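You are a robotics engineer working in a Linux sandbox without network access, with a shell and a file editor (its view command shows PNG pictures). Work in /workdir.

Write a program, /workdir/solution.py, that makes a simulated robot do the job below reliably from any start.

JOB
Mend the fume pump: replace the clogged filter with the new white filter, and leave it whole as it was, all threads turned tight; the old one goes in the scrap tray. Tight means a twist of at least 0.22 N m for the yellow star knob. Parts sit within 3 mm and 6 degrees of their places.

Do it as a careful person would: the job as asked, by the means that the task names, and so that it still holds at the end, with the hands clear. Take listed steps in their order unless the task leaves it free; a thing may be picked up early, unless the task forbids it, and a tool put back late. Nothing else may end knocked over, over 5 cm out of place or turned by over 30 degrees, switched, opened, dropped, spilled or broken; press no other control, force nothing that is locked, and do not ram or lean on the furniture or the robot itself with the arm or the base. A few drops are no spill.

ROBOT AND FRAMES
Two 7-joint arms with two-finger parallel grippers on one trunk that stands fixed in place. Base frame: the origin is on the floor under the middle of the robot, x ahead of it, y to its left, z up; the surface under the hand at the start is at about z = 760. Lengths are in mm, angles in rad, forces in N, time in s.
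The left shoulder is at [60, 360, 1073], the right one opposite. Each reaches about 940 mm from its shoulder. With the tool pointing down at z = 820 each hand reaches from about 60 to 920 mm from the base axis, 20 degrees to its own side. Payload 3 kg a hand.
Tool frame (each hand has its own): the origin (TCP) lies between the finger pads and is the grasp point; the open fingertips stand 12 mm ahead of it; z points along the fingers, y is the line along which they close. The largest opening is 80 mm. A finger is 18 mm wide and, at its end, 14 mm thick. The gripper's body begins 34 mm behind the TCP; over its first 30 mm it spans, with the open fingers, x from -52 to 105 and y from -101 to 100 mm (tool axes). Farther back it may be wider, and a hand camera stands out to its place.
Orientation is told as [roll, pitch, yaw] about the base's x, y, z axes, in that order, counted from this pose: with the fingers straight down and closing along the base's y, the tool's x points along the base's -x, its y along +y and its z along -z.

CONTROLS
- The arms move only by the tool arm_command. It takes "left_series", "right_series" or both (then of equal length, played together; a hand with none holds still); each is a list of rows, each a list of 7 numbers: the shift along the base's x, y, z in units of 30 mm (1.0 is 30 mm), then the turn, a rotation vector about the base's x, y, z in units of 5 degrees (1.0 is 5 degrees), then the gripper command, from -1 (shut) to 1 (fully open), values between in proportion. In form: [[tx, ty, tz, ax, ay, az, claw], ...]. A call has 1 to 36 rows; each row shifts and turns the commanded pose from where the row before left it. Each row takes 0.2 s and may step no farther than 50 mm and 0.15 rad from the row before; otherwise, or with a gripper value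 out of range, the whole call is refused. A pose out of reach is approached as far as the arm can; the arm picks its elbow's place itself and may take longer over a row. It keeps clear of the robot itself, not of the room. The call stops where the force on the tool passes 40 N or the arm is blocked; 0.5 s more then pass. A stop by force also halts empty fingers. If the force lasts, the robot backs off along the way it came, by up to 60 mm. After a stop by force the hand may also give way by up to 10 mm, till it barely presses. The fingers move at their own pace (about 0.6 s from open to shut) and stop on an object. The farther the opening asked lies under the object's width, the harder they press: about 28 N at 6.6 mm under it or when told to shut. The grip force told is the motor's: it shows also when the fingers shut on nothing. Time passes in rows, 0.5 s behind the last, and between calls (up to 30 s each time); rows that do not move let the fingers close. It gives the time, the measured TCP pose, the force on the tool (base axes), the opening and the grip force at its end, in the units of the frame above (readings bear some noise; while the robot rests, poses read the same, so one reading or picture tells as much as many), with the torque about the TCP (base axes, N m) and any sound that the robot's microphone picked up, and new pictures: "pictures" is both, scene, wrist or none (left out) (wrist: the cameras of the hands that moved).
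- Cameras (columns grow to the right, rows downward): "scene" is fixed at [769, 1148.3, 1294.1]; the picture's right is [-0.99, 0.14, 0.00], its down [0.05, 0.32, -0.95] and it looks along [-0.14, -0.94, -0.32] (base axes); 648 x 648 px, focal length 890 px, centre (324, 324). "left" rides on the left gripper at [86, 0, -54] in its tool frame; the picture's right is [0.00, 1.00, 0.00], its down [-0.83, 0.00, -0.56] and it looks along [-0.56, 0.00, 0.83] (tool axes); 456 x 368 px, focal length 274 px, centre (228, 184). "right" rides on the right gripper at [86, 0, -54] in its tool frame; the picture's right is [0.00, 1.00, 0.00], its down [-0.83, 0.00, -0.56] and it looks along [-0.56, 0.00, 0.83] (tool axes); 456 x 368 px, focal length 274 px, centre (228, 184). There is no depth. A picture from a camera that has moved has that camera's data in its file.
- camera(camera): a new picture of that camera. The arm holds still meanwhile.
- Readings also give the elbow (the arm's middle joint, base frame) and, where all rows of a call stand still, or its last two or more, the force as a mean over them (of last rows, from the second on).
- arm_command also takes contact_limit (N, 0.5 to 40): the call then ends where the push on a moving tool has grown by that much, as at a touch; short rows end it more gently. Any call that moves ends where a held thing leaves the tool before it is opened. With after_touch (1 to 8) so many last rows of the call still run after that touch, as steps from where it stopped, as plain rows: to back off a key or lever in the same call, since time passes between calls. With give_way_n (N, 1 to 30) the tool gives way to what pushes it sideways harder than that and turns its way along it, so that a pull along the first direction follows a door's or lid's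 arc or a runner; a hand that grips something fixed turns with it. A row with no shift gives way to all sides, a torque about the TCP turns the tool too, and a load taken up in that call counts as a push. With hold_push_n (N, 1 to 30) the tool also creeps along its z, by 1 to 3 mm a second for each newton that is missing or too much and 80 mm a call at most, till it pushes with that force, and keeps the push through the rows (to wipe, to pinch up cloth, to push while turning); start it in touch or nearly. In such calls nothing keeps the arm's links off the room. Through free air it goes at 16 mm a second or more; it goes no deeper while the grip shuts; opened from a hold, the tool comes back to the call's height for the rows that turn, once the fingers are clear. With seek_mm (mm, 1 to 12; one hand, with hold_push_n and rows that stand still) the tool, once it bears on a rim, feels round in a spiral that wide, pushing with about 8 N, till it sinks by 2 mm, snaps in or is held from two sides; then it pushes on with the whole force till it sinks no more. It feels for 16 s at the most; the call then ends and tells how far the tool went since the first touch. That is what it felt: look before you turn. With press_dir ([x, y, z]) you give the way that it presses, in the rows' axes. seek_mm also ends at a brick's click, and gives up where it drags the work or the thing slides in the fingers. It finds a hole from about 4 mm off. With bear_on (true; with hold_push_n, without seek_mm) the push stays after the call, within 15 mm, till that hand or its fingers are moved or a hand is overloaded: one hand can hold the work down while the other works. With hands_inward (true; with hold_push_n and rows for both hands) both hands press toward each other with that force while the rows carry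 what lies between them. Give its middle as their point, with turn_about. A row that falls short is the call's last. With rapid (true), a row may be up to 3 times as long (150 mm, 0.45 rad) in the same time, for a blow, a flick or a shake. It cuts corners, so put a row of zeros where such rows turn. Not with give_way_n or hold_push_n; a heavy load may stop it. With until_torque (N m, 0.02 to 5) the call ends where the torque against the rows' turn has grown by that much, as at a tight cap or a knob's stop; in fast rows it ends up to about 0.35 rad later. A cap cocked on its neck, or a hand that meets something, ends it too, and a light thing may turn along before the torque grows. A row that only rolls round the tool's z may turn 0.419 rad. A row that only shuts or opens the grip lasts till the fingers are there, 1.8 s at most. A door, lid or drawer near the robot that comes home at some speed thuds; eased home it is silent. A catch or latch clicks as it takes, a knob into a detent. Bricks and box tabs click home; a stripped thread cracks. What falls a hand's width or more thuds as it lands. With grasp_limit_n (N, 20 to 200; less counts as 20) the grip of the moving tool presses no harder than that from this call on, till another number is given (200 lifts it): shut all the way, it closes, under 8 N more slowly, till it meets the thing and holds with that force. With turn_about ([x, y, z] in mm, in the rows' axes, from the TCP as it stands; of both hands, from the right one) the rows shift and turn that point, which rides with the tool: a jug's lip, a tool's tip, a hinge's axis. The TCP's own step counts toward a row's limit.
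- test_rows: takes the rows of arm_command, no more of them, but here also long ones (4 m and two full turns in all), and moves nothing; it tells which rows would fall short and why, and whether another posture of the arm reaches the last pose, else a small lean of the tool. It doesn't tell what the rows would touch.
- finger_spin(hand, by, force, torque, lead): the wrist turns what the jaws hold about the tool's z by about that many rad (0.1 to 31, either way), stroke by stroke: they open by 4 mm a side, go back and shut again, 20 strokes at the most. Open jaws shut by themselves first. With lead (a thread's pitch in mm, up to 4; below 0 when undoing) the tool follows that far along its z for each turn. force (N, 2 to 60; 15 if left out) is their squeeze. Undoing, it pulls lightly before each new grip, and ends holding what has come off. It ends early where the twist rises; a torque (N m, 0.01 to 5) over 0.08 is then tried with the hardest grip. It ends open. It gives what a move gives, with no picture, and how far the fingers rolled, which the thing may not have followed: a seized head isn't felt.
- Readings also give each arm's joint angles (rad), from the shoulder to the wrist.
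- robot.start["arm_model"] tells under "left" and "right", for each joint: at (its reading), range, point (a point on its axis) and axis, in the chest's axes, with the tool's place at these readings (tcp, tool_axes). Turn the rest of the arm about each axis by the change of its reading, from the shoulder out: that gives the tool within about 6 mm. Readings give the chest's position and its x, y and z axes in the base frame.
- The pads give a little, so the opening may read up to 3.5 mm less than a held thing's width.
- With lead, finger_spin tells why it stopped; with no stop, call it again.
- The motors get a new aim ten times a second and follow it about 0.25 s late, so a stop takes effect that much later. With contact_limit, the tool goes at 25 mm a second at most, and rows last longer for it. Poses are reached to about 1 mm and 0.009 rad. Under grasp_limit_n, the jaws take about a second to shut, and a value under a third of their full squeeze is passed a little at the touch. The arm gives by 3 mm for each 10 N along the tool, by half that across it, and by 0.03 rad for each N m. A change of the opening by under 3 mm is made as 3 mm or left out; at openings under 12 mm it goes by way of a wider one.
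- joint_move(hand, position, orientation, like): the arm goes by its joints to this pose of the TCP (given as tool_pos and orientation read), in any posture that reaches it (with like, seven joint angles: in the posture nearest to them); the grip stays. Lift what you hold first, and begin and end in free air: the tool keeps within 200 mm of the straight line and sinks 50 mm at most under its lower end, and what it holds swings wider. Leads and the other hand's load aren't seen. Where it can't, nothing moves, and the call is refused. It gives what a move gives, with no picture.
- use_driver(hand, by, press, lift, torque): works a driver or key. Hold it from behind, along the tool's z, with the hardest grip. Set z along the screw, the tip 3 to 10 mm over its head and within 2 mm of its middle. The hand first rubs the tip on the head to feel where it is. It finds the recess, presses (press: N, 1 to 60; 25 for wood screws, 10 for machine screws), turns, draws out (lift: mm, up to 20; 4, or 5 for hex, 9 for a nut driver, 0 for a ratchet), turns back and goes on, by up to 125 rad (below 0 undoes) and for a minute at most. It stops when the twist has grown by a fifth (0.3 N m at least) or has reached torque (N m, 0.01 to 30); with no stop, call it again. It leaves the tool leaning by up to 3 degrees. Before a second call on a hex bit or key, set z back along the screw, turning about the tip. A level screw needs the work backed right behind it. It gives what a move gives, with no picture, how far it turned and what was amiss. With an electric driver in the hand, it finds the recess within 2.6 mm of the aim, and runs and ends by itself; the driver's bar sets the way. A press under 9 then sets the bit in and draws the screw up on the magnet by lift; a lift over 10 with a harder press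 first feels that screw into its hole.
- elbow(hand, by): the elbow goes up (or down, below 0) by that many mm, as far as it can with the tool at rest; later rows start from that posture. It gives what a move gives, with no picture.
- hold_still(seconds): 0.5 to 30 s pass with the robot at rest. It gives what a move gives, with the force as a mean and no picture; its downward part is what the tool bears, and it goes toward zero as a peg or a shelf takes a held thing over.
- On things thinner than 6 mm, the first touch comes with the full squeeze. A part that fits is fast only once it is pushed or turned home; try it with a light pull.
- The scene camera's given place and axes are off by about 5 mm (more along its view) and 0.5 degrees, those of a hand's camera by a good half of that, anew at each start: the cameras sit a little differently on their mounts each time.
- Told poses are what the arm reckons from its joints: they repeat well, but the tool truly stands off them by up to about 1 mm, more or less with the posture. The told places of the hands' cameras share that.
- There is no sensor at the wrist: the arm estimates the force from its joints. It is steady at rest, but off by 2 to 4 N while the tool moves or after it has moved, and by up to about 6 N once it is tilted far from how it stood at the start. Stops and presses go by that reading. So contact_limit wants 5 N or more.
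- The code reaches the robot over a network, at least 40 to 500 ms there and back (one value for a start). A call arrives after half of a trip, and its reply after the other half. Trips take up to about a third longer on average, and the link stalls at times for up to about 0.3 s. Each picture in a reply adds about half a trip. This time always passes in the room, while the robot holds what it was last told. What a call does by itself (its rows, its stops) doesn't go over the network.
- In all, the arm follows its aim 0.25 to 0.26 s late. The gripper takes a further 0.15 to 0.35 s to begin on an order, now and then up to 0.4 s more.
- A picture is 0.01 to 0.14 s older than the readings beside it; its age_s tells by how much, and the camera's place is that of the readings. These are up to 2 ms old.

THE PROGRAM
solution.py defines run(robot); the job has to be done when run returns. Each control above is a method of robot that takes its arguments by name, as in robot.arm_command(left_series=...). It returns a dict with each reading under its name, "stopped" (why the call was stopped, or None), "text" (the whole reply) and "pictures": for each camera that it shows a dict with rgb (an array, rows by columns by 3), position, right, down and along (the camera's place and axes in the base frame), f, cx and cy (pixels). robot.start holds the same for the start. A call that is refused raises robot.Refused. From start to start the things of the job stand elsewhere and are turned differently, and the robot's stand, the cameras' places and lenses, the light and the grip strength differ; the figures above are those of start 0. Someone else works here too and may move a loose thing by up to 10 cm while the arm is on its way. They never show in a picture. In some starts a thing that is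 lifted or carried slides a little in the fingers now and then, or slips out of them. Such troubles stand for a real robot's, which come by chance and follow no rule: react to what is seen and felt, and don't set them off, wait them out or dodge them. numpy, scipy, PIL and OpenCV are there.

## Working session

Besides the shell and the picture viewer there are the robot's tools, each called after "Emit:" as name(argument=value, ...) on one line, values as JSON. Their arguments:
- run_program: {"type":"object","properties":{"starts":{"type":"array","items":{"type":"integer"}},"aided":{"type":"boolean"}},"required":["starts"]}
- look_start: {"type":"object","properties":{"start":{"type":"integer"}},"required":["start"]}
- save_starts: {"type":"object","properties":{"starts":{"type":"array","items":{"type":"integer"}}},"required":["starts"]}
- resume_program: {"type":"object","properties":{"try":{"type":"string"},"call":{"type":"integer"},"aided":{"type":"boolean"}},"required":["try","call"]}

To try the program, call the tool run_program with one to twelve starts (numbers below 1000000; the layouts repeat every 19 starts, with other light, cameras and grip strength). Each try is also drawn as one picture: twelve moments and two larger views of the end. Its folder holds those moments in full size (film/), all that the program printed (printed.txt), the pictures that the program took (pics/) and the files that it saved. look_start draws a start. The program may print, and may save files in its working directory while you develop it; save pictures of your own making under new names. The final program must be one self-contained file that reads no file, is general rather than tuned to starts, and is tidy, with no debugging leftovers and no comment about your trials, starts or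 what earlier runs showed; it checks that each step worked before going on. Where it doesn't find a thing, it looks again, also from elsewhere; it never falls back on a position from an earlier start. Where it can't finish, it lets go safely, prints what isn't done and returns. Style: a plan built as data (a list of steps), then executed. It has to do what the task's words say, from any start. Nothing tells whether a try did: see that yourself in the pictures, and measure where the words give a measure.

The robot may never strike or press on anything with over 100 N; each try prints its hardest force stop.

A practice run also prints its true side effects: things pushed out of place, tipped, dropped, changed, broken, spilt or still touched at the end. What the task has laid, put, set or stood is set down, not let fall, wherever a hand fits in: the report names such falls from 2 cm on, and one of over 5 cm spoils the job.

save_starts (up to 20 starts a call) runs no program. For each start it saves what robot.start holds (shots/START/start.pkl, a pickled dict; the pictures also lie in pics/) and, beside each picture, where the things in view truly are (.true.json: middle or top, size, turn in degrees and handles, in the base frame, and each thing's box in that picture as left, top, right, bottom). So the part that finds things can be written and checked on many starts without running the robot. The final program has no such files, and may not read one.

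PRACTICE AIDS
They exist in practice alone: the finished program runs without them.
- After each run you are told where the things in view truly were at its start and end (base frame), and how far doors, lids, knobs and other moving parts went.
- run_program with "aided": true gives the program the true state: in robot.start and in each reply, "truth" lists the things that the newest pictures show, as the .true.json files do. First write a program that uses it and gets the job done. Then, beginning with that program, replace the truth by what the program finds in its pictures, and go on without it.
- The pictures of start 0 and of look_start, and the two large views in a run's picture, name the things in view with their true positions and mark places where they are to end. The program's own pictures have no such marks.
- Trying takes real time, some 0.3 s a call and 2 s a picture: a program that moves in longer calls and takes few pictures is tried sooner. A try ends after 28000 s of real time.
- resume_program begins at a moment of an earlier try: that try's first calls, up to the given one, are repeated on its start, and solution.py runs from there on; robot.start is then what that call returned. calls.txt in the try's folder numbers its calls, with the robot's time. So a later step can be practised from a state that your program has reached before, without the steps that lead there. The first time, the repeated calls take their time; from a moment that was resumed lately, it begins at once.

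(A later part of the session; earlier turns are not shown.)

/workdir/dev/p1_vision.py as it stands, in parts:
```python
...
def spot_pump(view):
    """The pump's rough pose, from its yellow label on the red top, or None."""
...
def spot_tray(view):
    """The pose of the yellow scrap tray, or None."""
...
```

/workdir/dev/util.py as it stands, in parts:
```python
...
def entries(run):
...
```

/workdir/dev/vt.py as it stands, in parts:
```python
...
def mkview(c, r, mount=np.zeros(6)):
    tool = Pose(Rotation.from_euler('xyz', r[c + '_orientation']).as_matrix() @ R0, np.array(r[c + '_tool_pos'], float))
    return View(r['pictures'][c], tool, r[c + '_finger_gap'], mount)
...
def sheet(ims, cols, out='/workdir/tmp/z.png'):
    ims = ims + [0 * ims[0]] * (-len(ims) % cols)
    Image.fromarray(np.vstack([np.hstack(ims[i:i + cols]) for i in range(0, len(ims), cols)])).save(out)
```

```bash
cd /workdir && ls dev runs shots | head -80 && cat dev/p1_vision.py
```

```text
dev:
e1.py
e2.py
e3.py
e4.py
e5.py
lib0.py
mont.py
p1_vision.py
t1.py
util.py
vt.py

runs:
002_start3
003_start3
004_start3
005_start1
005_start10
005_start12
005_start14
005_start5
005_start9
006_start3

shots:
0
1
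10
11
12
13
14
15
16
17
18
2
3
4
5
6
7
8
9
"""Mend the fume pump: swap the clogged filter for the new one and close the pump again.

Lengths are in mm and angles in degrees unless a name says otherwise.  Every part is
found in the hand cameras by fitting its outline; the job itself is the list PLAN.
"""
from dataclasses import dataclass, field

import cv2
import numpy as np
from scipy.ndimage import map_coordinates
from scipy.optimize import least_squares
from scipy.spatial.transform import Rotation

BENCH = 760.0
UP = np.array([0.0, 0.0, 1.0])


# ---------------------------------------------------------------- poses

def turn(axis, degrees):
    return Rotation.from_rotvec(np.radians(degrees) * np.asarray(axis, float)).as_matrix()


def unit(v):
    return v / np.maximum(np.linalg.norm(v, axis=-1, keepdims=True), 1e-9)


def wrap(angle, period=360.0):
    return (angle + period / 2) % period - period / 2


def at_height(xy, z):
    return np.array([xy[0], xy[1], z], float)


@dataclass
class Pose:
    """A frame: R holds its axes as columns, p is its origin."""
    R: np.ndarray
    p: np.ndarray

    def __matmul__(self, other):
        return Pose(self.R @ other.R, self.R @ other.p + self.p)

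    def inverse(self):
        return Pose(self.R.T, -self.R.T @ self.p)

    def place(self, points):
        return np.asarray(points, float) @ self.R.T + self.p

    def local(self, points):
        return (np.asarray(points, float) - self.p) @ self.R

    def shifted(self, by):
        return Pose(self.R, self.p + by)

    @property
    def tilt(self):
        return np.degrees(np.arccos(np.clip(self.R[2, 2], -1, 1)))

    @property
    def heading(self):
        return np.degrees(np.arctan2(self.R[1, 0], self.R[0, 0]))


def upright(xy, z, heading=0.0):
    return Pose(turn(UP, heading), at_height(xy, z))


# ---------------------------------------------------------------- the things

@dataclass(frozen=True)
class Drum:
    """A piece of a part: a cylinder about the part's axis, or a six-lobed star."""
    radius: float
    low: float
    high: float
    lobe: float = 0.0
    glass: bool = False

    def reach(self, phi):
        return self.radius + self.lobe * np.cos(6 * phi)


@dataclass(frozen=True)
class Part:
    name: str
    drums: tuple
    bore: float          # radius of the hole that shows on top
    tone: str            # the picture channel in which the part stands out
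    seat: float          # height of its foot above the bench when it sits on the pump
    grip_height: float   # of the tool point above its foot
    grip_width: float
    leans: tuple         # of the tool, in order of preference

    @property
    def height(self):
        return max(d.high for d in self.drums)

    @property
    def radius(self):
        return max(d.radius + d.lobe for d in self.drums)


FILTER_DRUMS = (Drum(26, 0, 3), Drum(24.5, 3, 41), Drum(26, 41, 44))
KNOB = Part("yellow star knob", (Drum(9, 0, 11), Drum(15.7, 11, 22, lobe=2.3)),
            0, "yellow", 141, 22, 32, (0,))
COVER = Part("clear cover", (Drum(36, 0, 65, glass=True), Drum(14, 68, 81)),
             4, "dark", 60, 83, 27, (0, 15))
DISC = Part("clamp disc", (Drum(22, 0, 3), Drum(9.5, 3, 14)), 3.6, "metal", 110, 16.5, 18, (0, 15))
OLD = Part("clogged filter", FILTER_DRUMS, 14, "dark", 66, 47, 51, (30,))
NEW = Part("white filter", FILTER_DRUMS, 14, "dark", 66, 47, 51, (30,))

# The pump's frame has its origin on the bench under the stud and its y along the housing.
PUMP_TOP = 56.0
PUMP_BOX = (-48.0, 48.0, -52.0, 110.0)
LABEL = (-33.0, 10.0, 48.5, 103.5)
SCREWS = [(x, y) for x in (-41.0, 41.0) for y in (-43.5, 102.5)]
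SCREW_RADIUS = 2.7
RING_RADIUS = 39.0
STUD_TOP = 151.0
TRAY_HALF = (48.0, 55.0)
TRAY_RIM = 20.0
TRAY_FLOOR = 2.0


# ---------------------------------------------------------------- pictures

def sample(image, uv):
    """Bilinear values of a one-channel image at pixel places (..., 2)."""
    return map_coordinates(image, [uv[..., 1] - 0.5, uv[..., 0] - 0.5], order=1, mode="nearest")


class View:
    """One picture of a hand camera, with the tool's pose at that moment."""

    def __init__(self, picture, tool, gap, mount):
        self.rgb = np.asarray(picture["rgb"], np.float32)
        self.focal = float(picture["f"])
        self.centre = np.array([picture["cx"], picture["cy"]], float)
        axes = np.column_stack([picture[k] for k in ("right", "down", "along")]).astype(float)
        self.told = Pose(Rotation.from_matrix(axes).as_matrix(), np.array(picture["position"], float))
        self.tool, self.gap = tool, gap
        self.cache = {}
        self.remount(mount)

    def mounted(self, mount):
        return self.told @ Pose(Rotation.from_rotvec(mount[3:], degrees=True).as_matrix(), mount[:3])

    def remount(self, mount):
        """Takes over the camera's offset on its mount: three shifts and three turns."""
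        self.eye = self.mounted(mount)
        self.clear = np.ones(self.rgb.shape[:2], np.uint8)
        self.clear[:2] = self.clear[-2:] = self.clear[:, :2] = self.clear[:, -2:] = 0
        pad = self.gap / 2
        for side in (-1, 1):
            for xs, ys, zs in (((-10, 10), (pad - 1, pad + 16), (-7.5, 13)),
                               ((-12, 12), (pad + 4, pad + 17), (-10, -4)),
                               ((-12, 12), (pad + 6, pad + 28), (-36, -9))):
                corners = [(x, side * y, z) for x in xs for y in ys for z in zs]
                hull = cv2.convexHull(self.project(self.tool.place(corners)).astype(np.int32))
                cv2.fillConvexPoly(self.clear, hull, 0)

    def project(self, points, eye=None):
        seen = (eye or self.eye).local(points)
        return self.centre + self.focal * seen[..., :2] / np.maximum(seen[..., 2:], 1.0)

    def pick(self, image, uv):
        """Nearest values of an image at pixel places; places outside give the border's."""
        rows, columns = image.shape[:2]
        return image[np.clip(uv[..., 1], 0, rows - 1).astype(int), np.clip(uv[..., 0], 0, columns - 1).astype(int)]

    def shows(self, points):
        return self.pick(self.clear, self.project(points)) > 0

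    def tone(self, name):
        """A channel that is high on things of one kind, whatever the light."""
        if name not in self.cache:
            soft = cv2.GaussianBlur(self.rgb, (0, 0), 0.7)
            bright = soft.sum(2) > np.percentile(soft.sum(2), 85)
            white = np.median(soft[bright], axis=0)
            cast = np.clip(white / white.mean(), 0.88, 1.12)
            r, g, b = np.moveaxis(soft / cast / max(white.mean(), 120), 2, 0)
            total = r + g + b + 0.12
            grey = (r + g + b) / 3
            self.cache.update(
                yellow=np.clip(3 * (np.minimum(r, 1.3 * g) - b) / total - 3 * np.maximum(r - 1.6 * g, 0) / total, 0, 1),
                red=np.clip(4 * (r - 1.3 * np.maximum(g, b)) / total, 0, 1),
                dark=-np.log(grey + 0.15) / 1.5, metal=-np.log(grey + 0.15),
                green_light=g, red_light=r, grey=grey, colour=(soft / cast).std(2) / (soft.mean(2) + 12))
        return self.cache[name]

    def slope(self, name):
        """The smoothed gradient of a tone, as (rows, columns, 2)."""
        key = ("slope", name)
        if key not in self.cache:
            soft = cv2.GaussianBlur(self.tone(name), (0, 0), 1.0)
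            self.cache[key] = np.dstack([cv2.Sobel(soft, cv2.CV_32F, 1, 0), cv2.Sobel(soft, cv2.CV_32F, 0, 1)]) / 8
        return self.cache[key]

    def from_above(self, image, z, origin, shape, step):
        """The image laid on the level z (rows along x, columns along y), and where it is valid."""
        x, y = np.meshgrid(origin[0] + step * np.arange(shape[0]), origin[1] + step * np.arange(shape[1]), indexing="ij")
        uv = self.project(np.dstack([x, y, np.full_like(x, z)]))
        valid = self.pick(self.clear, uv).astype(np.float32)
        return sample(image, uv) * valid, valid

    def normals(self, points, tangents, outward):
        """Pixel places of edge points and their unit normals, pointing away from the thing."""
        uv = self.project(points)
        along = unit(self.project(points + 0.1 * tangents) - uv)
        normal = np.stack([along[:, 1], -along[:, 0]], 1)
        away = np.sum(normal * (self.project(points + 0.1 * outward) - uv), 1)
        return uv, normal * np.where(away < 0, -1, 1)[:, None]

    def edges(self, tone, uv, normal, sign, reach, least):
        """How far along each normal the best edge lies, and whether there is one.

        sign is 1 where the tone must fall outwards, -1 where it must rise, 0 for either.
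        """
        offsets = np.arange(-reach - 1, reach + 1.01, 0.5)
        profile = sample(self.tone(tone), uv[:, None] + offsets[:, None] * normal[:, None])
        fall = profile[:, :-2] - profile[:, 2:]
        fall = np.where(sign[:, None] == 0, np.abs(fall), fall * sign[:, None])
        before, here, after = fall[:, :-2], fall[:, 1:-1], fall[:, 2:]
        offsets = offsets[2:-2]
        peak = (here >= before) & (here > after) & (here > least)
        merit = np.where(peak, np.sqrt(np.abs(here)) * np.exp(-(offsets / reach) ** 2), 0)
        rows, best = np.arange(len(uv)), merit.argmax(1)
        bend = np.minimum(before - 2 * here + after, -1e-9)[rows, best]
        found = merit[rows, best] > 0
        return offsets[best] + np.where(found, 0.25 * (before - after)[rows, best] / bend, 0), found


# ---------------------------------------------------------------- finding the pump and the tray

def circle(radius, height, count, centre=(0, 0)):
    """Points, tangents and outward directions of a level circle."""
    phi = np.linspace(0, 2 * np.pi, count, endpoint=False)
    outward = np.stack([np.cos(phi), np.sin(phi), 0 * phi], 1)
    return at_height(centre, height) + radius * outward, np.cross(UP, outward), outward


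def pump_marks(eye):
    """The edges of the pump's label, screws and base ring: (tone, sign, points, tangents, outward)."""
    x0, x1, y0, y1 = LABEL
    corners = np.array([(x0, y0, PUMP_TOP), (x1, y0, PUMP_TOP), (x1, y1, PUMP_TOP), (x0, y1, PUMP_TOP)])
    marks = []
    for a, b in zip(corners, np.roll(corners, -1, 0)):
        tangents = np.tile(unit(b - a), (14, 1))
        points = a + np.linspace(0.08, 0.92, 14)[:, None] * (b - a)
        marks.append(("green_light", 1, points, tangents, np.cross(tangents, UP)))
    marks += [("green_light", 1, *circle(SCREW_RADIUS, PUMP_TOP, 10, xy)) for xy in SCREWS]
    points, tangents, outward = circle(RING_RADIUS, PUMP_TOP, 80)
    near = np.sum((eye - points) * outward, 1) > 5
    return marks + [("red_light", -1, points[near], tangents[near], outward[near])]


def pump_edges(view, pump, reach):
    """Pairs the pump's marks with the edges in a picture: model points, pixel places, normals."""
    pairs = []
    for tone, sign, points, tangents, outward in pump_marks(pump.local(view.eye.p)):
        uv, normal = view.normals(pump.place(points), tangents @ pump.R.T, outward @ pump.R.T)
        offset, found = view.edges(tone, uv, normal, np.full(len(uv), sign), reach, 0.025)
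        uv = uv + offset[:, None] * normal
        found &= (view.pick(view.clear, uv) > 0) & (sample(view.tone("red"), uv + 3 * normal) > 0.25)
        pairs.append((points[found], uv[found], normal[found]))
    return [np.concatenate(column) for column in zip(*pairs)]


def fit_pump(views, pump, mount, free_pump=True, free_mount=False):
    """Refines the pump's pose, the camera's mount, or both.  Also gives each view's count of matches."""
    spread = np.r_[[20.0 if free_pump else 0.05] * 3, [3.0 * free_mount] * 3, [0.35 * free_mount] * 3]
    origin = np.r_[pump.p[:2], pump.heading, np.zeros(6) if free_mount else mount]
    scaled = np.zeros(9)
    if free_mount:
        scaled[3:] = mount / spread[3:]

    def misses(scaled):
        x = origin + spread * scaled
        pose = upright(x[:2], BENCH, x[2])
        return [np.sum((view.project(pose.place(points), view.mounted(x[3:])) - uv) * normal, 1)
                for view, (points, uv, normal) in zip(views, pairs)]

    for reach in (8, 5, 3, 2):
        pairs = [pump_edges(view, pump, reach) for view in views]
        scaled = least_squares(lambda s: np.concatenate(misses(s) + [0.5 * s]), scaled,
                               loss="soft_l1", f_scale=0.5, diff_step=1e-4, max_nfev=30).x
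        x = origin + spread * scaled
        pump, mount = upright(x[:2], BENCH, x[2]), x[3:]
        for view in views:
            view.remount(mount)
    return pump, mount, [int(np.sum(np.abs(miss) < 0.8)) for miss in misses(scaled)]


def match_plan(view, z, stencils, half, headings):
    """Slides weighted stencils over tones seen from above; gives the best score and its pose.

    stencils maps a tone to a function of local x and y that gives its weights.
    """
    step, size = 2.0, 450
    origin = view.eye.p[:2] - step * size / 2
    maps = {tone: view.from_above(np.clip(2.5 * view.tone(tone) - 0.4, 0, 1), z, origin, (size, size), step)[0]
            for tone in stencils}
    x, y = np.meshgrid(*[np.arange(-half, half + 1, step)] * 2, indexing="ij")
    best = (-np.inf, None)
    for heading in headings:
        local = upright((0, 0), 0, heading).local(np.dstack([x, y, 0 * x]))
        score = sum(cv2.filter2D(maps[tone].astype(np.float32), -1, weights(local[..., 0], local[..., 1]),
                                 borderType=cv2.BORDER_CONSTANT) for tone, weights in stencils.items())
        cell = np.unravel_index(score.argmax(), score.shape)
        if score[cell] > best[0]:
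            best = (score[cell], upright(origin + step * np.array(cell), BENCH, heading))
    return best


def within(x, y, box, grow=0.0):
    return (x > box[0] - grow) & (x < box[1] + grow) & (y > box[2] - grow) & (y < box[3] + grow)


def share(mask):
    return (mask / mask.sum()).astype(np.float32)


def spot_pump(view):
    """The pump's rough pose, from its yellow label on the red top, or None."""
    def red(x, y):
        top = within(x, y, PUMP_BOX) & ~within(x, y, LABEL) & (np.hypot(x, y) > RING_RADIUS)
        return share(top) - 0.5 * share(np.hypot(x, y) < RING_RADIUS) \
            - 0.3 * share(within(x, y, PUMP_BOX, 14) & ~within(x, y, PUMP_BOX))

    def yellow(x, y):
        return share(within(x, y, LABEL)) - share(within(x, y, LABEL, 8) & ~within(x, y, LABEL))

    stencils = {"red": red, "yellow": yellow}
    _, rough = match_plan(view, BENCH + PUMP_TOP, stencils, 140, range(0, 360, 10))
    score, pose = match_plan(view, BENCH + PUMP_TOP, stencils, 140, rough.heading + np.arange(-6, 7, 2))
    return pose if score > 1.0 else None


def spot_tray(view):
    """The pose of the yellow scrap tray, or None."""
    box = (-TRAY_HALF[0], TRAY_HALF[0], -TRAY_HALF[1], TRAY_HALF[1])

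    def yellow(x, y):
        return share(within(x, y, box) & ~within(x, y, box, -14)) - share(within(x, y, box, 12) & ~within(x, y, box))

    score, pose = match_plan(view, BENCH + TRAY_RIM, {"yellow": yellow}, 90, range(0, 180, 6))
    return pose if score > 0.65 else None


# ---------------------------------------------------------------- finding the parts

EDGE_FLOOR = {"yellow": 0.06, "dark": 0.02, "metal": 0.015}


def inside(part, points, margin):
    radius, phi = np.hypot(points[..., 0], points[..., 1]), np.arctan2(points[..., 1], points[..., 0])
    hit = np.zeros(radius.shape, bool)
    for drum in part.drums:
        if not drum.glass:
            hit |= (radius < drum.reach(phi) - margin) & (points[..., 2] > drum.low + margin) \
                & (points[..., 2] < drum.high - margin)
    return hit


def outline(part, eye):
    """The edges of a part that an eye sees, in the part's frame: points, tangents, outward, sign."""
    pieces = []
    for drum in part.drums:
        phi = np.linspace(0, 2 * np.pi, 60 if drum.lobe else 40, endpoint=False)
        radial = np.stack([np.cos(phi), np.sin(phi), 0 * phi], 1)
        rim = drum.reach(phi)[:, None] * radial
        tangents = unit(np.roll(rim, -1, 0) - np.roll(rim, 1, 0))
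        outward = np.cross(tangents, UP)
        facing = np.sum((eye - rim) * outward, 1)
        for height, cap in ((drum.low, -1), (drum.high, 1)):
            side_seen, cap_seen = facing > 0, cap * (eye[2] - height) > 0
            keep = (side_seen & (cap < 0)) if drum.glass else (side_seen | cap_seen)
            sign = np.where(side_seen & cap_seen | drum.glass, 0, 1)
            pieces.append([a[keep] for a in (rim + height * UP, tangents, outward + cap * UP, sign)])
        heights = np.arange(drum.low + 2, drum.high - 1.5, 3.5)[:, None]
        for i in np.flatnonzero(facing * np.roll(facing, -1) < 0):
            j = (i + 1) % len(phi)
            foot = rim[i] + (rim[j] - rim[i]) * facing[i] / (facing[i] - facing[j])
            pieces.append([foot + heights * UP, UP + 0 * heights, outward[i] + 0 * heights,
                           np.full(len(heights), 0 if drum.glass else 1)])
    points, tangents, outward, sign = (np.concatenate(column) for column in zip(*pieces))
    rays = unit(eye - points)[:, None] * np.arange(0.7, 60, 0.7)[:, None]
    seen = ~inside(part, points[:, None] + rays, 0.2).any(1) & ~inside(part, points + 0.5 * outward * [1, 1, 0] + 0.0, -0.1)
    sign = np.where(inside(part, (points + 0.5 * outward)[:, None] - rays, 0.0).any(1), 0, sign)
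    if part.tone == "metal":
        sign = 0 * sign
    elif part.tone == "yellow":
        seen &= sign != 0
    edges = [a[seen] for a in (points, tangents, outward, sign)]
    if part.bore and not 0 < eye[2] < part.height + 5:
        level = part.height if eye[2] > 0 else 0
        if level or not part.drums[0].glass:
            hole = (*circle(part.bore, level, 16), np.full(16, 1 if part.tone == "metal" else 0))
            edges = [np.concatenate(pair) for pair in zip(edges, hole)]
    return edges


def outline_in(view, part, pose):
    """The part's edges in a picture: points in the base frame, pixel places, normals, signs."""
    points, tangents, outward, sign = outline(part, pose.local(view.eye.p))
    points = pose.place(points)
    return (points, *view.normals(points, tangents @ pose.R.T, outward @ pose.R.T), sign)


def fit_part(view, part, pose, spread, axes=np.eye(3), reaches=(5, 3, 2, 2)):
    """Fits a part's outline to a picture.  Gives its pose and the share of the outline that agrees.

    spread tells how far it may shift along and turn about the given axes.
    """
    pivot = pose.place((part.height - 6) * UP)
    start, scaled, spread = pose, np.zeros(6), np.asarray(spread, float)

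    def posed(scaled):
        change = spread * scaled
        R = Rotation.from_rotvec(axes @ change[3:], degrees=True).as_matrix()
        return Pose(R @ start.R, R @ (start.p - pivot) + pivot + axes @ change[:3])

    for reach in (*reaches, None):
        points, uv, normal, sign = outline_in(view, part, pose)
        offset, found = view.edges(part.tone, uv, normal, sign, reach or 2, EDGE_FLOOR[part.tone])
        shown = view.pick(view.clear, uv) > 0
        found &= shown
        if found.sum() < 12:
            return pose, 0.0
        if reach is None:
            weight = np.where(sign == 0, 0.5, 1.0) * shown
            return pose, np.sum(weight * (found & (np.abs(offset) < 1.1))) / max(weight.sum(), 0.4 * len(uv))
        local, normal = pose.local(points[found]), normal[found]
        goal, weight = uv[found] + offset[found, None] * normal, np.where(sign[found] == 0, 0.7, 1.0)
        scaled = least_squares(
            lambda s: np.r_[weight * np.sum((view.project(posed(s).place(local)) - goal) * normal, 1), s],
            scaled, loss="soft_l1", f_scale=0.6, diff_step=1e-4, max_nfev=15).x
        pose = posed(scaled)


def core_points(part):
    """Points well inside the piece of a part that shows its tone."""
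    drum = part.drums[1]
    ring = circle(0.7 * (drum.radius - drum.lobe), 0, 6)[0]
    return np.concatenate([ring + (drum.low + k * (drum.high - drum.low)) * UP for k in (0.25, 0.75)])


def tone_fits(view, part, uv):
    """Whether the picture has the part's tone at these pixel places."""
    if part.tone == "yellow":
        return view.pick(view.tone("yellow"), uv) > 0.35
    if part.tone == "dark":
        return view.pick(view.tone("grey"), uv) < 0.42
    return (view.pick(view.tone("colour"), uv) < 0.09) & (view.pick(view.tone("grey"), uv) > 0.12)


def rate_shifts(view, part, pose, shifts):
    """How well the picture shows the part at each of the shifted poses, from 0 to 1."""
    rating = np.zeros(len(shifts))
    core = view.project(pose.place(core_points(part)) + shifts[:, None])
    shown = view.pick(view.clear, core) > 0
    likely = np.flatnonzero((tone_fits(view, part, core) & shown).sum(1) > 0.7 * np.maximum(shown.sum(1), 6))
    if len(likely):
        points, _, normal, sign = outline_in(view, part, pose.shifted(shifts[likely].mean(0)))
        uv = view.project(points + (shifts[likely] - shifts[likely].mean(0))[:, None])
        slope = view.pick(view.slope(part.tone), uv)
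        fall = -np.sum(slope * normal, 2)
        fall = np.where(sign == 0, np.abs(fall), np.maximum(fall, 0))
        merit = fall / (fall + 1.5 * EDGE_FLOOR[part.tone]) * (fall / (np.linalg.norm(slope, axis=2) + 1e-6)) ** 4
        weight = np.where(sign == 0, 0.5, 1.0) * view.pick(view.clear, uv)
        rating[likely] = np.sum(merit * weight, 1) / np.maximum(weight.sum(1), 0.4 * len(points))
    return rating


def grid(*axes):
    return np.stack(np.meshgrid(*axes, indexing="ij"), -1).reshape(-1, len(axes))


def best_fit(view, part, guesses, spread, axes=np.eye(3), tries=3):
    """Refines the best of the (rating, pose) guesses; gives the pose that agrees best, and its rating."""
    best = (None, 0.0)
    for rating, guess in sorted(guesses, key=lambda g: -g[0])[:tries]:
        if rating > 0.15:
            pose, agreement = fit_part(view, part, guess, spread, axes)
            rating = (agreement + rate_shifts(view, part, pose, np.zeros((1, 3)))[0]) / 2
            best = max(best, (pose, rating), key=lambda b: b[1])
    return best


def spins(part):
    return [turn(UP, angle) for angle in (range(0, 60, 12) if part is KNOB else (0,))]


def seek_resting(view, part, stances, centre, radius, allowed=None):
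    """Looks for a part in any of the stances (poses over the origin) within a radius of a place."""
    tile = min(radius, 30.0)
    count = int(np.ceil((radius - tile) / (2 * tile)))
    guesses = []
    for middle in centre[:2] + 2 * tile * grid(*[np.arange(-count, count + 1)] * 2):
        middle = at_height(middle, 0)
        corners = middle + stances[0].p + grid((-tile, 0, tile), (-tile, 0, tile), (part.height / 2,))
        if not view.shows(corners).any():
            continue
        step = 2.2 * np.linalg.norm(corners[4] - view.eye.p) / view.focal
        shifts = grid(*[np.arange(-tile, tile + step, step)] * 2, (0,))
        if allowed is not None:
            shifts = shifts[allowed(middle + shifts)]
        for stance in stances if len(shifts) else ():
            rating = rate_shifts(view, part, stance.shifted(middle), shifts)
            guesses.append((rating.max(), stance.shifted(middle + shifts[rating.argmax()])))
    return best_fit(view, part, guesses, (8, 8, 0.1, 0.1, 0.1, 20 * (part is KNOB or len(stances) > 1)))


def seek_held(view, part, expected):
    """Looks for a part between the fingers, where it may have slid or tipped."""
    axes = view.tool.R
    level = unit(np.cross(axes[:, 1], expected.R[:, 2]))
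    frame = np.column_stack([level, axes[:, 1], expected.R[:, 2]])
    shifts = grid(np.arange(-8, 8.1, 0.8), (0,), np.arange(-10, 4.1, 0.8)) @ frame.T
    guesses = []
    for tip in np.arange(-36, 37, 3):
        R = turn(axes[:, 1], tip)
        pose = Pose(R @ expected.R, R @ (expected.p - view.tool.p) + view.tool.p)
        rating = rate_shifts(view, part, pose, shifts) - 0.004 * np.linalg.norm(shifts, axis=1) - 0.002 * abs(tip)
        guesses.append((rating.max(), pose.shifted(shifts[rating.argmax()])))
    return best_fit(view, part, guesses, (2, 0.5, 1, 0.5, 2, 5 * (part is KNOB)), frame)
```

```bash
cd /workdir && cat dev/lib0.py dev/util.py dev/vt.py dev/mont.py && cat dev/e4.py
```

```text
import numpy as np, pickle, json
from scipy.spatial.transform import Rotation as Rot
R0 = np.diag([-1.0, 1.0, -1.0])
def rpy2R(o): return Rot.from_euler('xyz', o).as_matrix() @ R0
def tool(yaw=0.0, lean=0.0):
    return Rot.from_euler('z', yaw, degrees=True).as_matrix() @ Rot.from_euler('y', -lean, degrees=True).as_matrix() @ R0
SH = {'left': np.array([60, 360, 1073.]), 'right': np.array([60, -360, 1073.])}
class Bot:
    def __init__(s, robot):
        s.r = robot; s.st = dict(robot.start); s.grip = {h: (robot.start[h+'_finger_gap']/40-1 if s.st[h+'_grip_force']<3 else -1.0) for h in ('left','right')}; s.truth = {}
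        s.grip = {h: float(np.clip(g,-1,1)) for h,g in s.grip.items()}
        s.log = []
        s.take(robot.start)
    def take(s, r):
        s.st.update(r); s.last = r
        t = r.get('truth')
        if t:
            if isinstance(t, dict): t = t.get('things', t)
            for x in t: s.truth[x['name']] = x
        if r.get('pictures'): s.log.append(dict(r))
        return r
    def pos(s, h): return np.array(s.st[h + '_tool_pos'], float)
    def R(s, h): return rpy2R(s.st[h + '_orientation'])
    def yaw(s, h):
        d = s.pos(h) - SH[h]; az = np.arctan2(d[1], d[0]); q7 = s.st[h + '_joint angles'][6]
        est = az - q7 + 0.2 if h == 'right' else az + q7 - 0.2
        y = s.st[h + '_orientation'][2]
        return np.degrees(y + 2*np.pi*np.round((est - y)/(2*np.pi)))
    def show(s, h, tag=''):
        st = s.st
        print(f"[{st['time_s']:.1f}] {tag} {h[0]} p={st[h+'_tool_pos']} o={st[h+'_orientation']} F={st[h+'_force']} Tz={st[h+'_ft_torque'][2]} gap={st[h+'_finger_gap']} gf={st[h+'_grip_force']} q={np.round(st[h+'_joint angles'],2).tolist()} {s.last.get('stopped') or ''} {s.last['text'].split('chest axes')[1].split(']]')[1].strip() if 'chest axes' in s.last['text'] else ''}")
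    def move(s, h, p=None, yaw=None, lean=None, gap=None, step=45.0, pics='none', hold=0, **kw):
        p0, Ra, y0 = s.pos(h), s.R(h), s.yaw(h)
        l0 = -np.degrees(s.st[h + '_orientation'][1])
        p = p0 if p is None else np.array(p, float)
        yaw = y0 if yaw is None else yaw; lean = l0 if lean is None else lean
        if gap is not None: s.grip[h] = float(np.clip(gap / 40 - 1, -1, 1))
        d = p - p0
        n = int(max(1, np.ceil(np.linalg.norm(d) / step), np.ceil(np.hypot(yaw - y0, lean - l0) / 7.5)))
        rows = []; Rp = Ra
        for i in range(1, n + 1):
            Rn = tool(y0 + (yaw - y0) * i / n, l0 + (lean - l0) * i / n)
            w = Rot.from_matrix(Rn @ Rp.T).as_rotvec()
            if np.linalg.norm(w) > 0.149: w *= 0.149/np.linalg.norm(w)
            Rp = Rot.from_rotvec(w).as_matrix() @ Rp
            rows.append(list(d / n / 30) + list(np.degrees(w) / 5) + [s.grip[h]])
        rows += [[0]*6+[s.grip[h]]]*hold
        return s.rows(h, rows, pics, **kw)
    def rows(s, h, rows, pics='none', **kw):
        rows = [[float(x) for x in r] for r in rows]
        for i in range(0, len(rows), 36):
            r = s.take(s.r.arm_command(**{h + '_series': rows[i:i + 36]}, pictures=pics if i + 36 >= len(rows) else 'none', **kw))
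            if r['stopped']: break
        return r
    def roll(s, h, deg, dz=0.0, rate=23.0, **kw):
        n = int(np.ceil(abs(deg) / rate)); z = -s.R(h)[:, 2]
        return s.rows(h, [list(z*dz/n/30) + list(z*deg/n/5) + [s.grip[h]]]*n, **kw)
    def jaws(s, h, gap, **kw):
        s.grip[h] = float(np.clip(gap / 40 - 1, -1, 1))
        return s.take(s.r.arm_command(**{h + '_series': [[0]*6+[s.grip[h]]]}, pictures='none', **kw))
    def pic(s, c): return s.take(s.r.camera(camera=c))
    def tr(s, *names):
        for n in names:
            t = s.truth.get(n, {}); print('   TRUE', n, t.get('centre'), 'yaw', t.get('yaw'), 'tilt', t.get('tilt'), t.get('foot_top_z'))
    def save(s, name='log.pkl'):
        pickle.dump(s.log, open(name, 'wb'))
import numpy as np, json, cv2, pickle, glob
from PIL import Image
def load(path):
    p = json.load(open(path.replace('.png', '.json')))
    for k in ('position', 'right', 'down', 'along'): p[k] = np.array(p[k], float)
    p['rgb'] = np.array(Image.open(path).convert('RGB'))
    return p
def proj(p, X):
    d = np.asarray(X, float) - p['position']
    z = d @ p['along']
    return np.stack([p['cx'] + p['f'] * (d @ p['right']) / z, p['cy'] + p['f'] * (d @ p['down']) / z], -1)
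def ortho(p, z, x0, x1, y0, y1, s=1.0):
    xs = np.arange(x1, x0, -s); ys = np.arange(y1, y0, -s)
    X, Y = np.meshgrid(xs, ys, indexing='ij')
    uv = proj(p, np.stack([X, Y, np.full_like(X, z)], -1)).astype(np.float32) - 0.5
    return cv2.remap(p['rgb'], uv[..., 0], uv[..., 1], cv2.INTER_LINEAR)
def truth(i):
    T = {}
    for c in ['scene', 'left', 'right']:
        for t in json.load(open(f'/workdir/shots/{i}/pics/000_{c}.true.json'))['things']: T[t['name']] = t
    return T
def entries(run):
    L = pickle.load(open(f'/workdir/runs/{run}/log.pkl', 'rb'))
    out = []
    for r in L:
        for c, p in r['pictures'].items():
            if c == 'scene': continue
            t = r.get('truth') or []
            T = {}
            for x in t:
                if x['name'] not in T or 'centre' in x: T[x['name']] = x
            out.append((c, r, T))
    return out
import sys, time; sys.path.insert(0, '/workdir/dev')
import p1_vision as V
from p1_vision import *
from util import entries
from PIL import Image
R0 = np.diag([-1.0, 1.0, -1.0])
def mkview(c, r, mount=np.zeros(6)):
    tool = Pose(Rotation.from_euler('xyz', r[c + '_orientation']).as_matrix() @ R0, np.array(r[c + '_tool_pos'], float))
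    return View(r['pictures'][c], tool, r[c + '_finger_gap'], mount)
def draw(view, items, scale=2, crop=None):
    im = cv2.resize(view.rgb.astype(np.uint8), None, fx=scale, fy=scale, interpolation=cv2.INTER_CUBIC)
    for part, pose in items:
        if pose is None: continue
        _, uv, n, sign = outline_in(view, part, pose)
        ok = view.pick(view.clear, uv) > 0
        for p, s, o in zip(uv, sign, ok):
            cv2.circle(im, tuple(((p * scale - 0.5) * 16).astype(int)), 16, (0, 0, 255) if not o else (0, 255, 0) if s else (255, 0, 255), -1, cv2.LINE_AA, 4)
    if crop is not None:
        c, h = crop; im = cv2.getRectSubPix(im, (2 * h, 2 * h), tuple(map(float, c * scale)))
    return im
def sheet(ims, cols, out='/workdir/tmp/z.png'):
    ims = ims + [0 * ims[0]] * (-len(ims) % cols)
    Image.fromarray(np.vstack([np.hstack(ims[i:i + cols]) for i in range(0, len(ims), cols)])).save(out)
import sys
from PIL import Image, ImageDraw
def mont(files, out, cols=3, scale=1.0):
    ims=[Image.open(f).convert('RGB') for f in files]
    ims=[im.resize((int(im.width*scale),int(im.height*scale)),Image.LANCZOS) for im in ims]
    w=max(i.width for i in ims); h=max(i.height for i in ims)
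    W=Image.new('RGB',(w*cols,h*((len(ims)+cols-1)//cols)))
    for j,im in enumerate(ims):
        ImageDraw.Draw(im).text((3,3),files[j].split('/')[-1],fill=(0,255,0))
        W.paste(im,((j%cols)*w,(j//cols)*h))
    W.save(out)
if __name__=='__main__':
    mont(sys.argv[4:], sys.argv[1], int(sys.argv[2]), float(sys.argv[3]))
KNOB, COVER, DISC, OLD, NEW = 'yellow star knob', 'clear cover', 'clamp disc', 'clogged filter', 'white filter'
def run(robot):
    b = Bot(robot)
    try: go(b, robot)
    finally: b.save()
def go(b, robot):
    def at(xy, z): return np.array([xy[0], xy[1], z], float)
    P = np.array(b.truth[KNOB]['centre'])[:2]
    def short(h, tag):
        t = b.truth[NEW]
        print(f"[{b.st['time_s']:.1f}] {tag} p={b.st[h+'_tool_pos']} gap={b.st[h+'_finger_gap']} rel={np.round(np.array(t['centre'])-b.pos(h),1).tolist()} c={t['centre']} tilt={t['tilt']} {b.last['stopped'] or ''} {b.last['text'].split('chest axes')[1].split(']]')[1].strip()}")
    b.move('left', (520, 300, 1060), -20, 0, pics='wrist')
    h = 'right'
    b.move(h, (560, -100, 1090), 0, 0, pics='wrist'); short(h, 'survey')
    d = P - SH[h][:2]; u = d / np.linalg.norm(d); az = np.degrees(np.arctan2(u[1], u[0]))
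    for back, z, yaw in ((45, 1010, az), (45, 975, az + 90), (45, 975, az + 180)):
        b.move(h, at(P - back*u, z), yaw, 0, pics='wrist'); b.show(h, 'cal')
    N = np.array(b.truth[NEW]['centre'])[:2]
    b.move(h, at(N - [20, 20], 975), 20, 0, pics='wrist'); short(h, 'look')
    for i in range(3):
        N = np.array(b.truth[NEW]['centre'])[:2]
        b.move(h, at(N - [30, 0], 880), 0, 10, pics='wrist'); short(h, 'near')
        for j in range(2):
            N = np.array(b.truth[NEW]['centre'])[:2]
            b.move(h, at(N, 835), 0, 30, pics='wrist'); short(h, 'close')
            if np.linalg.norm(N - b.truth[NEW]['centre'][:2]) < 2: break
        if b.truth[NEW]['tilt'] > 20 and b.truth[NEW]['tilt'] < 160: return
        b.move(h, at(N, 806), 0, 30, step=10, pics='wrist'); short(h, 'at')
        b.jaws(h, 0)
        ok = True
        for p in (at(N, 836), at(N, 960), at((P[0] - 40, P[1] - 330), 960), at((P[0] - 20, P[1] - 200), 830)):
            r = b.move(h, p, 0, 30, step=30, pics='wrist'); short(h, 'carry')
            if r['stopped'] or b.st[h + '_finger_gap'] < 40: ok = False; break
        if ok:
            b.move(h, at(b.pos(h), 795), 0, 30, step=4, contact_limit=6, pics='wrist'); short(h, 'set')
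        b.jaws(h, 80)
        if not ok:
            b.move(h, at(b.pos(h), 980), 0, 0, pics='both'); short(h, 'lost')
```

```bash
cd /workdir && python3 - <<'E'
import re
s=open('dev/p1_vision.py').read()
s=s.replace("PUMP_TOP = 56.0","PUMP_TOP = 55.7").replace("PUMP_BOX = (-48.0, 48.0, -52.0, 110.0)","PUMP_BOX = (-50.0, 50.0, -53.0, 113.0)")
s=s.replace("LABEL = (-33.0, 10.0, 48.5, 103.5)","LABEL = (-34.3, 9.9, 49.6, 105.9)").replace("for x in (-41.0, 41.0) for y in (-43.5, 102.5)","for x in (-42.0, 42.0) for y in (-45.0, 105.0)")
s=s.replace("SCREW_RADIUS = 2.7","SCREW_RADIUS = 2.6").replace("RING_RADIUS = 39.0","RING_RADIUS = 38.9").replace("from dataclasses import dataclass, field","from dataclasses import dataclass")
s=s.replace(", diff_step=1e-4","")
open('dev/p1_vision.py','w').write(s)
E
cat > dev/t2.py <<'E'
from vt import *
from util import truth
ims=[]
for run in ['005_start1','005_start9']:
    E=entries(run)
    for i in (2,3,4,5,6,7):
        c,r,T=E[i]
        ims.append(cv2.resize(np.asarray(r['pictures'][c]['rgb']),None,fx=0.7,fy=0.7,interpolation=cv2.INTER_AREA))
sheet(ims,4)
E
cd dev && python3 t2.py
```

```text
(no output)
```

View /workdir/tmp/z.png

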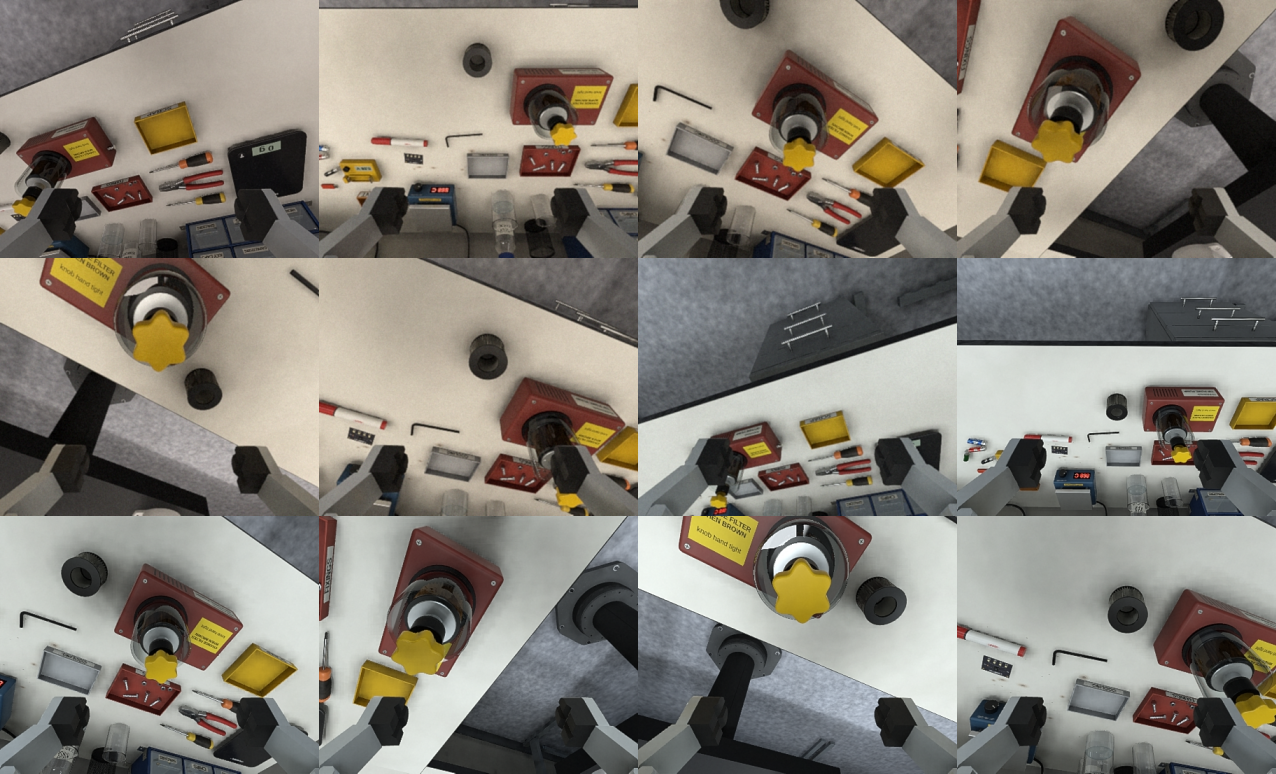

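```bash
cd /workdir/dev && cat > t3.py <<'E'
from vt import *
from util import truth
import pickle
def tp(T):
    k=T.get('yellow star knob',{}).get('centre'); return k
for run in ['005_start1','005_start5','005_start9','005_start10','005_start12','005_start14']:
    E=entries(run); TT={}
    for c,r,T in E[:7]:
        for k,v in T.items():
            if 'centre' in v: TT[k]=v
    print(run,'knob',TT['yellow star knob']['centre'],'tray',TT['scrap tray']['centre'],TT['scrap tray']['yaw'],'pump yaw',TT['fume pump']['yaw'] if 'fume pump' in TT else list(TT))
    for i in (0,1,2,3,4,5,6):
        c,r,T=E[i]
        v=mkview(c,r); t=time.time()
        p=spot_pump(v); t1=time.time(); q=spot_tray(v); t2=time.time()
        print('  ',i,c,None if p is None else (p.p[:2].round(0),round(p.heading)),None if q is None else (q.p[:2].round(0),round(q.heading)),round(t1-t,2),round(t2-t1,2))
E
python3 t3.py
```

```text
005_start1 knob [635.0, 20.0, 912.0] tray [665.0, 265.0, 770.0] -90.0 pump yaw -90.0
   0 right (array([638.,  26.]), 2) None 0.95 0.5
   1 left (array([629.,  15.]), -2) (array([663., 265.]), 0) 0.89 0.51
   2 left (array([630.,  16.]), -2) (array([662., 264.]), 0) 0.93 0.5
   3 right (array([634.,  23.]), -2) None 0.91 0.52
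   4 right (array([632.,  24.]), -2) None 0.87 0.5
   5 right None None 0.91 0.49
   6 right None None 0.88 0.53
005_start5 knob [735.0, 20.0, 912.0] tray [765.0, 265.0, 770.0] -90.0 pump yaw -90.0
   0 right None None 0.86 0.48
   1 left (array([730.,  22.]), -2) (array([760., 268.]), 0) 0.87 0.49
   2 left (array([728.,  24.]), -4) (array([760., 268.]), 0) 0.86 0.46
   3 right (array([735.,  21.]), -2) None 0.83 0.47
   4 right (array([736.,  23.]), -2) (array([766., 253.]), 0) 0.87 0.48
   5 right None None 0.89 0.48
   6 right None None 0.88 0.48
005_start9 knob [785.0, 20.0, 912.0] tray [815.0, 265.0, 770.0] -90.0 pump yaw -90.0
   0 right (array([776.,  17.]), -4) None 0.88 0.49
   1 left (array([780.,  29.]), 4) (array([802., 269.]), 0) 0.86 0.49
   2 left (array([842., 122.]), 100) (array([806., 270.]), 0) 0.88 0.49
   3 right (array([786.,  23.]), 4) (array([810., 251.]), 0) 0.86 0.49
   4 right (array([779.,  23.]), -2) (array([809., 253.]), 0) 0.89 0.48
   5 right None None 0.88 0.49
   6 right None None 0.87 0.49
005_start10 knob [785.0, -80.0, 912.0] tray [815.0, 165.0, 770.0] -90.0 pump yaw -90.0
   0 right (array([790., -78.]), 4) None 0.87 0.49
   1 left (array([788., -76.]), 6) (array([808., 164.]), 0) 0.9 0.49
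   2 left None (array([815., 166.]), 0) 0.94 0.54
   3 right (array([788., -81.]), 2) (array([816., 163.]), 0) 0.85 0.48
   4 right (array([784., -78.]), -2) (array([816., 166.]), 0) 0.89 0.49
   5 right None None 1.04 0.5
   6 right None None 0.89 0.5
005_start12 knob [735.0, -80.0, 912.0] tray [765.0, 165.0, 770.0] -90.0 pump yaw -90.0
   0 right None None 0.87 0.49
   1 left (array([730., -77.]), -2) (array([762., 167.]), 0) 0.85 0.49
   2 left None (array([760., 170.]), 0) 0.87 0.51
   3 right (array([738., -80.]), 4) (array([760., 158.]), 0) 0.86 0.5
   4 right (array([732., -81.]), -2) (array([762., 157.]), 0) 0.95 0.48
   5 right None None 0.87 0.49
   6 right None None 0.84 0.47
005_start14 knob [685.0, -30.0, 912.0] tray [715.0, 215.0, 770.0] -90.0 pump yaw -90.0
   0 right None None 0.85 0.47
   1 left (array([680., -26.]), -2) (array([710., 218.]), 0) 0.84 0.46
   2 left (array([684., -22.]), 2) (array([710., 222.]), 0) 0.84 0.48
   3 right (array([680., -29.]), -2) (array([712., 205.]), 0) 0.86 0.49
   4 right (array([679., -31.]), -2) (array([709., 199.]), 0) 0.9 0.49
   5 right None None 0.87 0.49
   6 right None None 0.86 0.51
```

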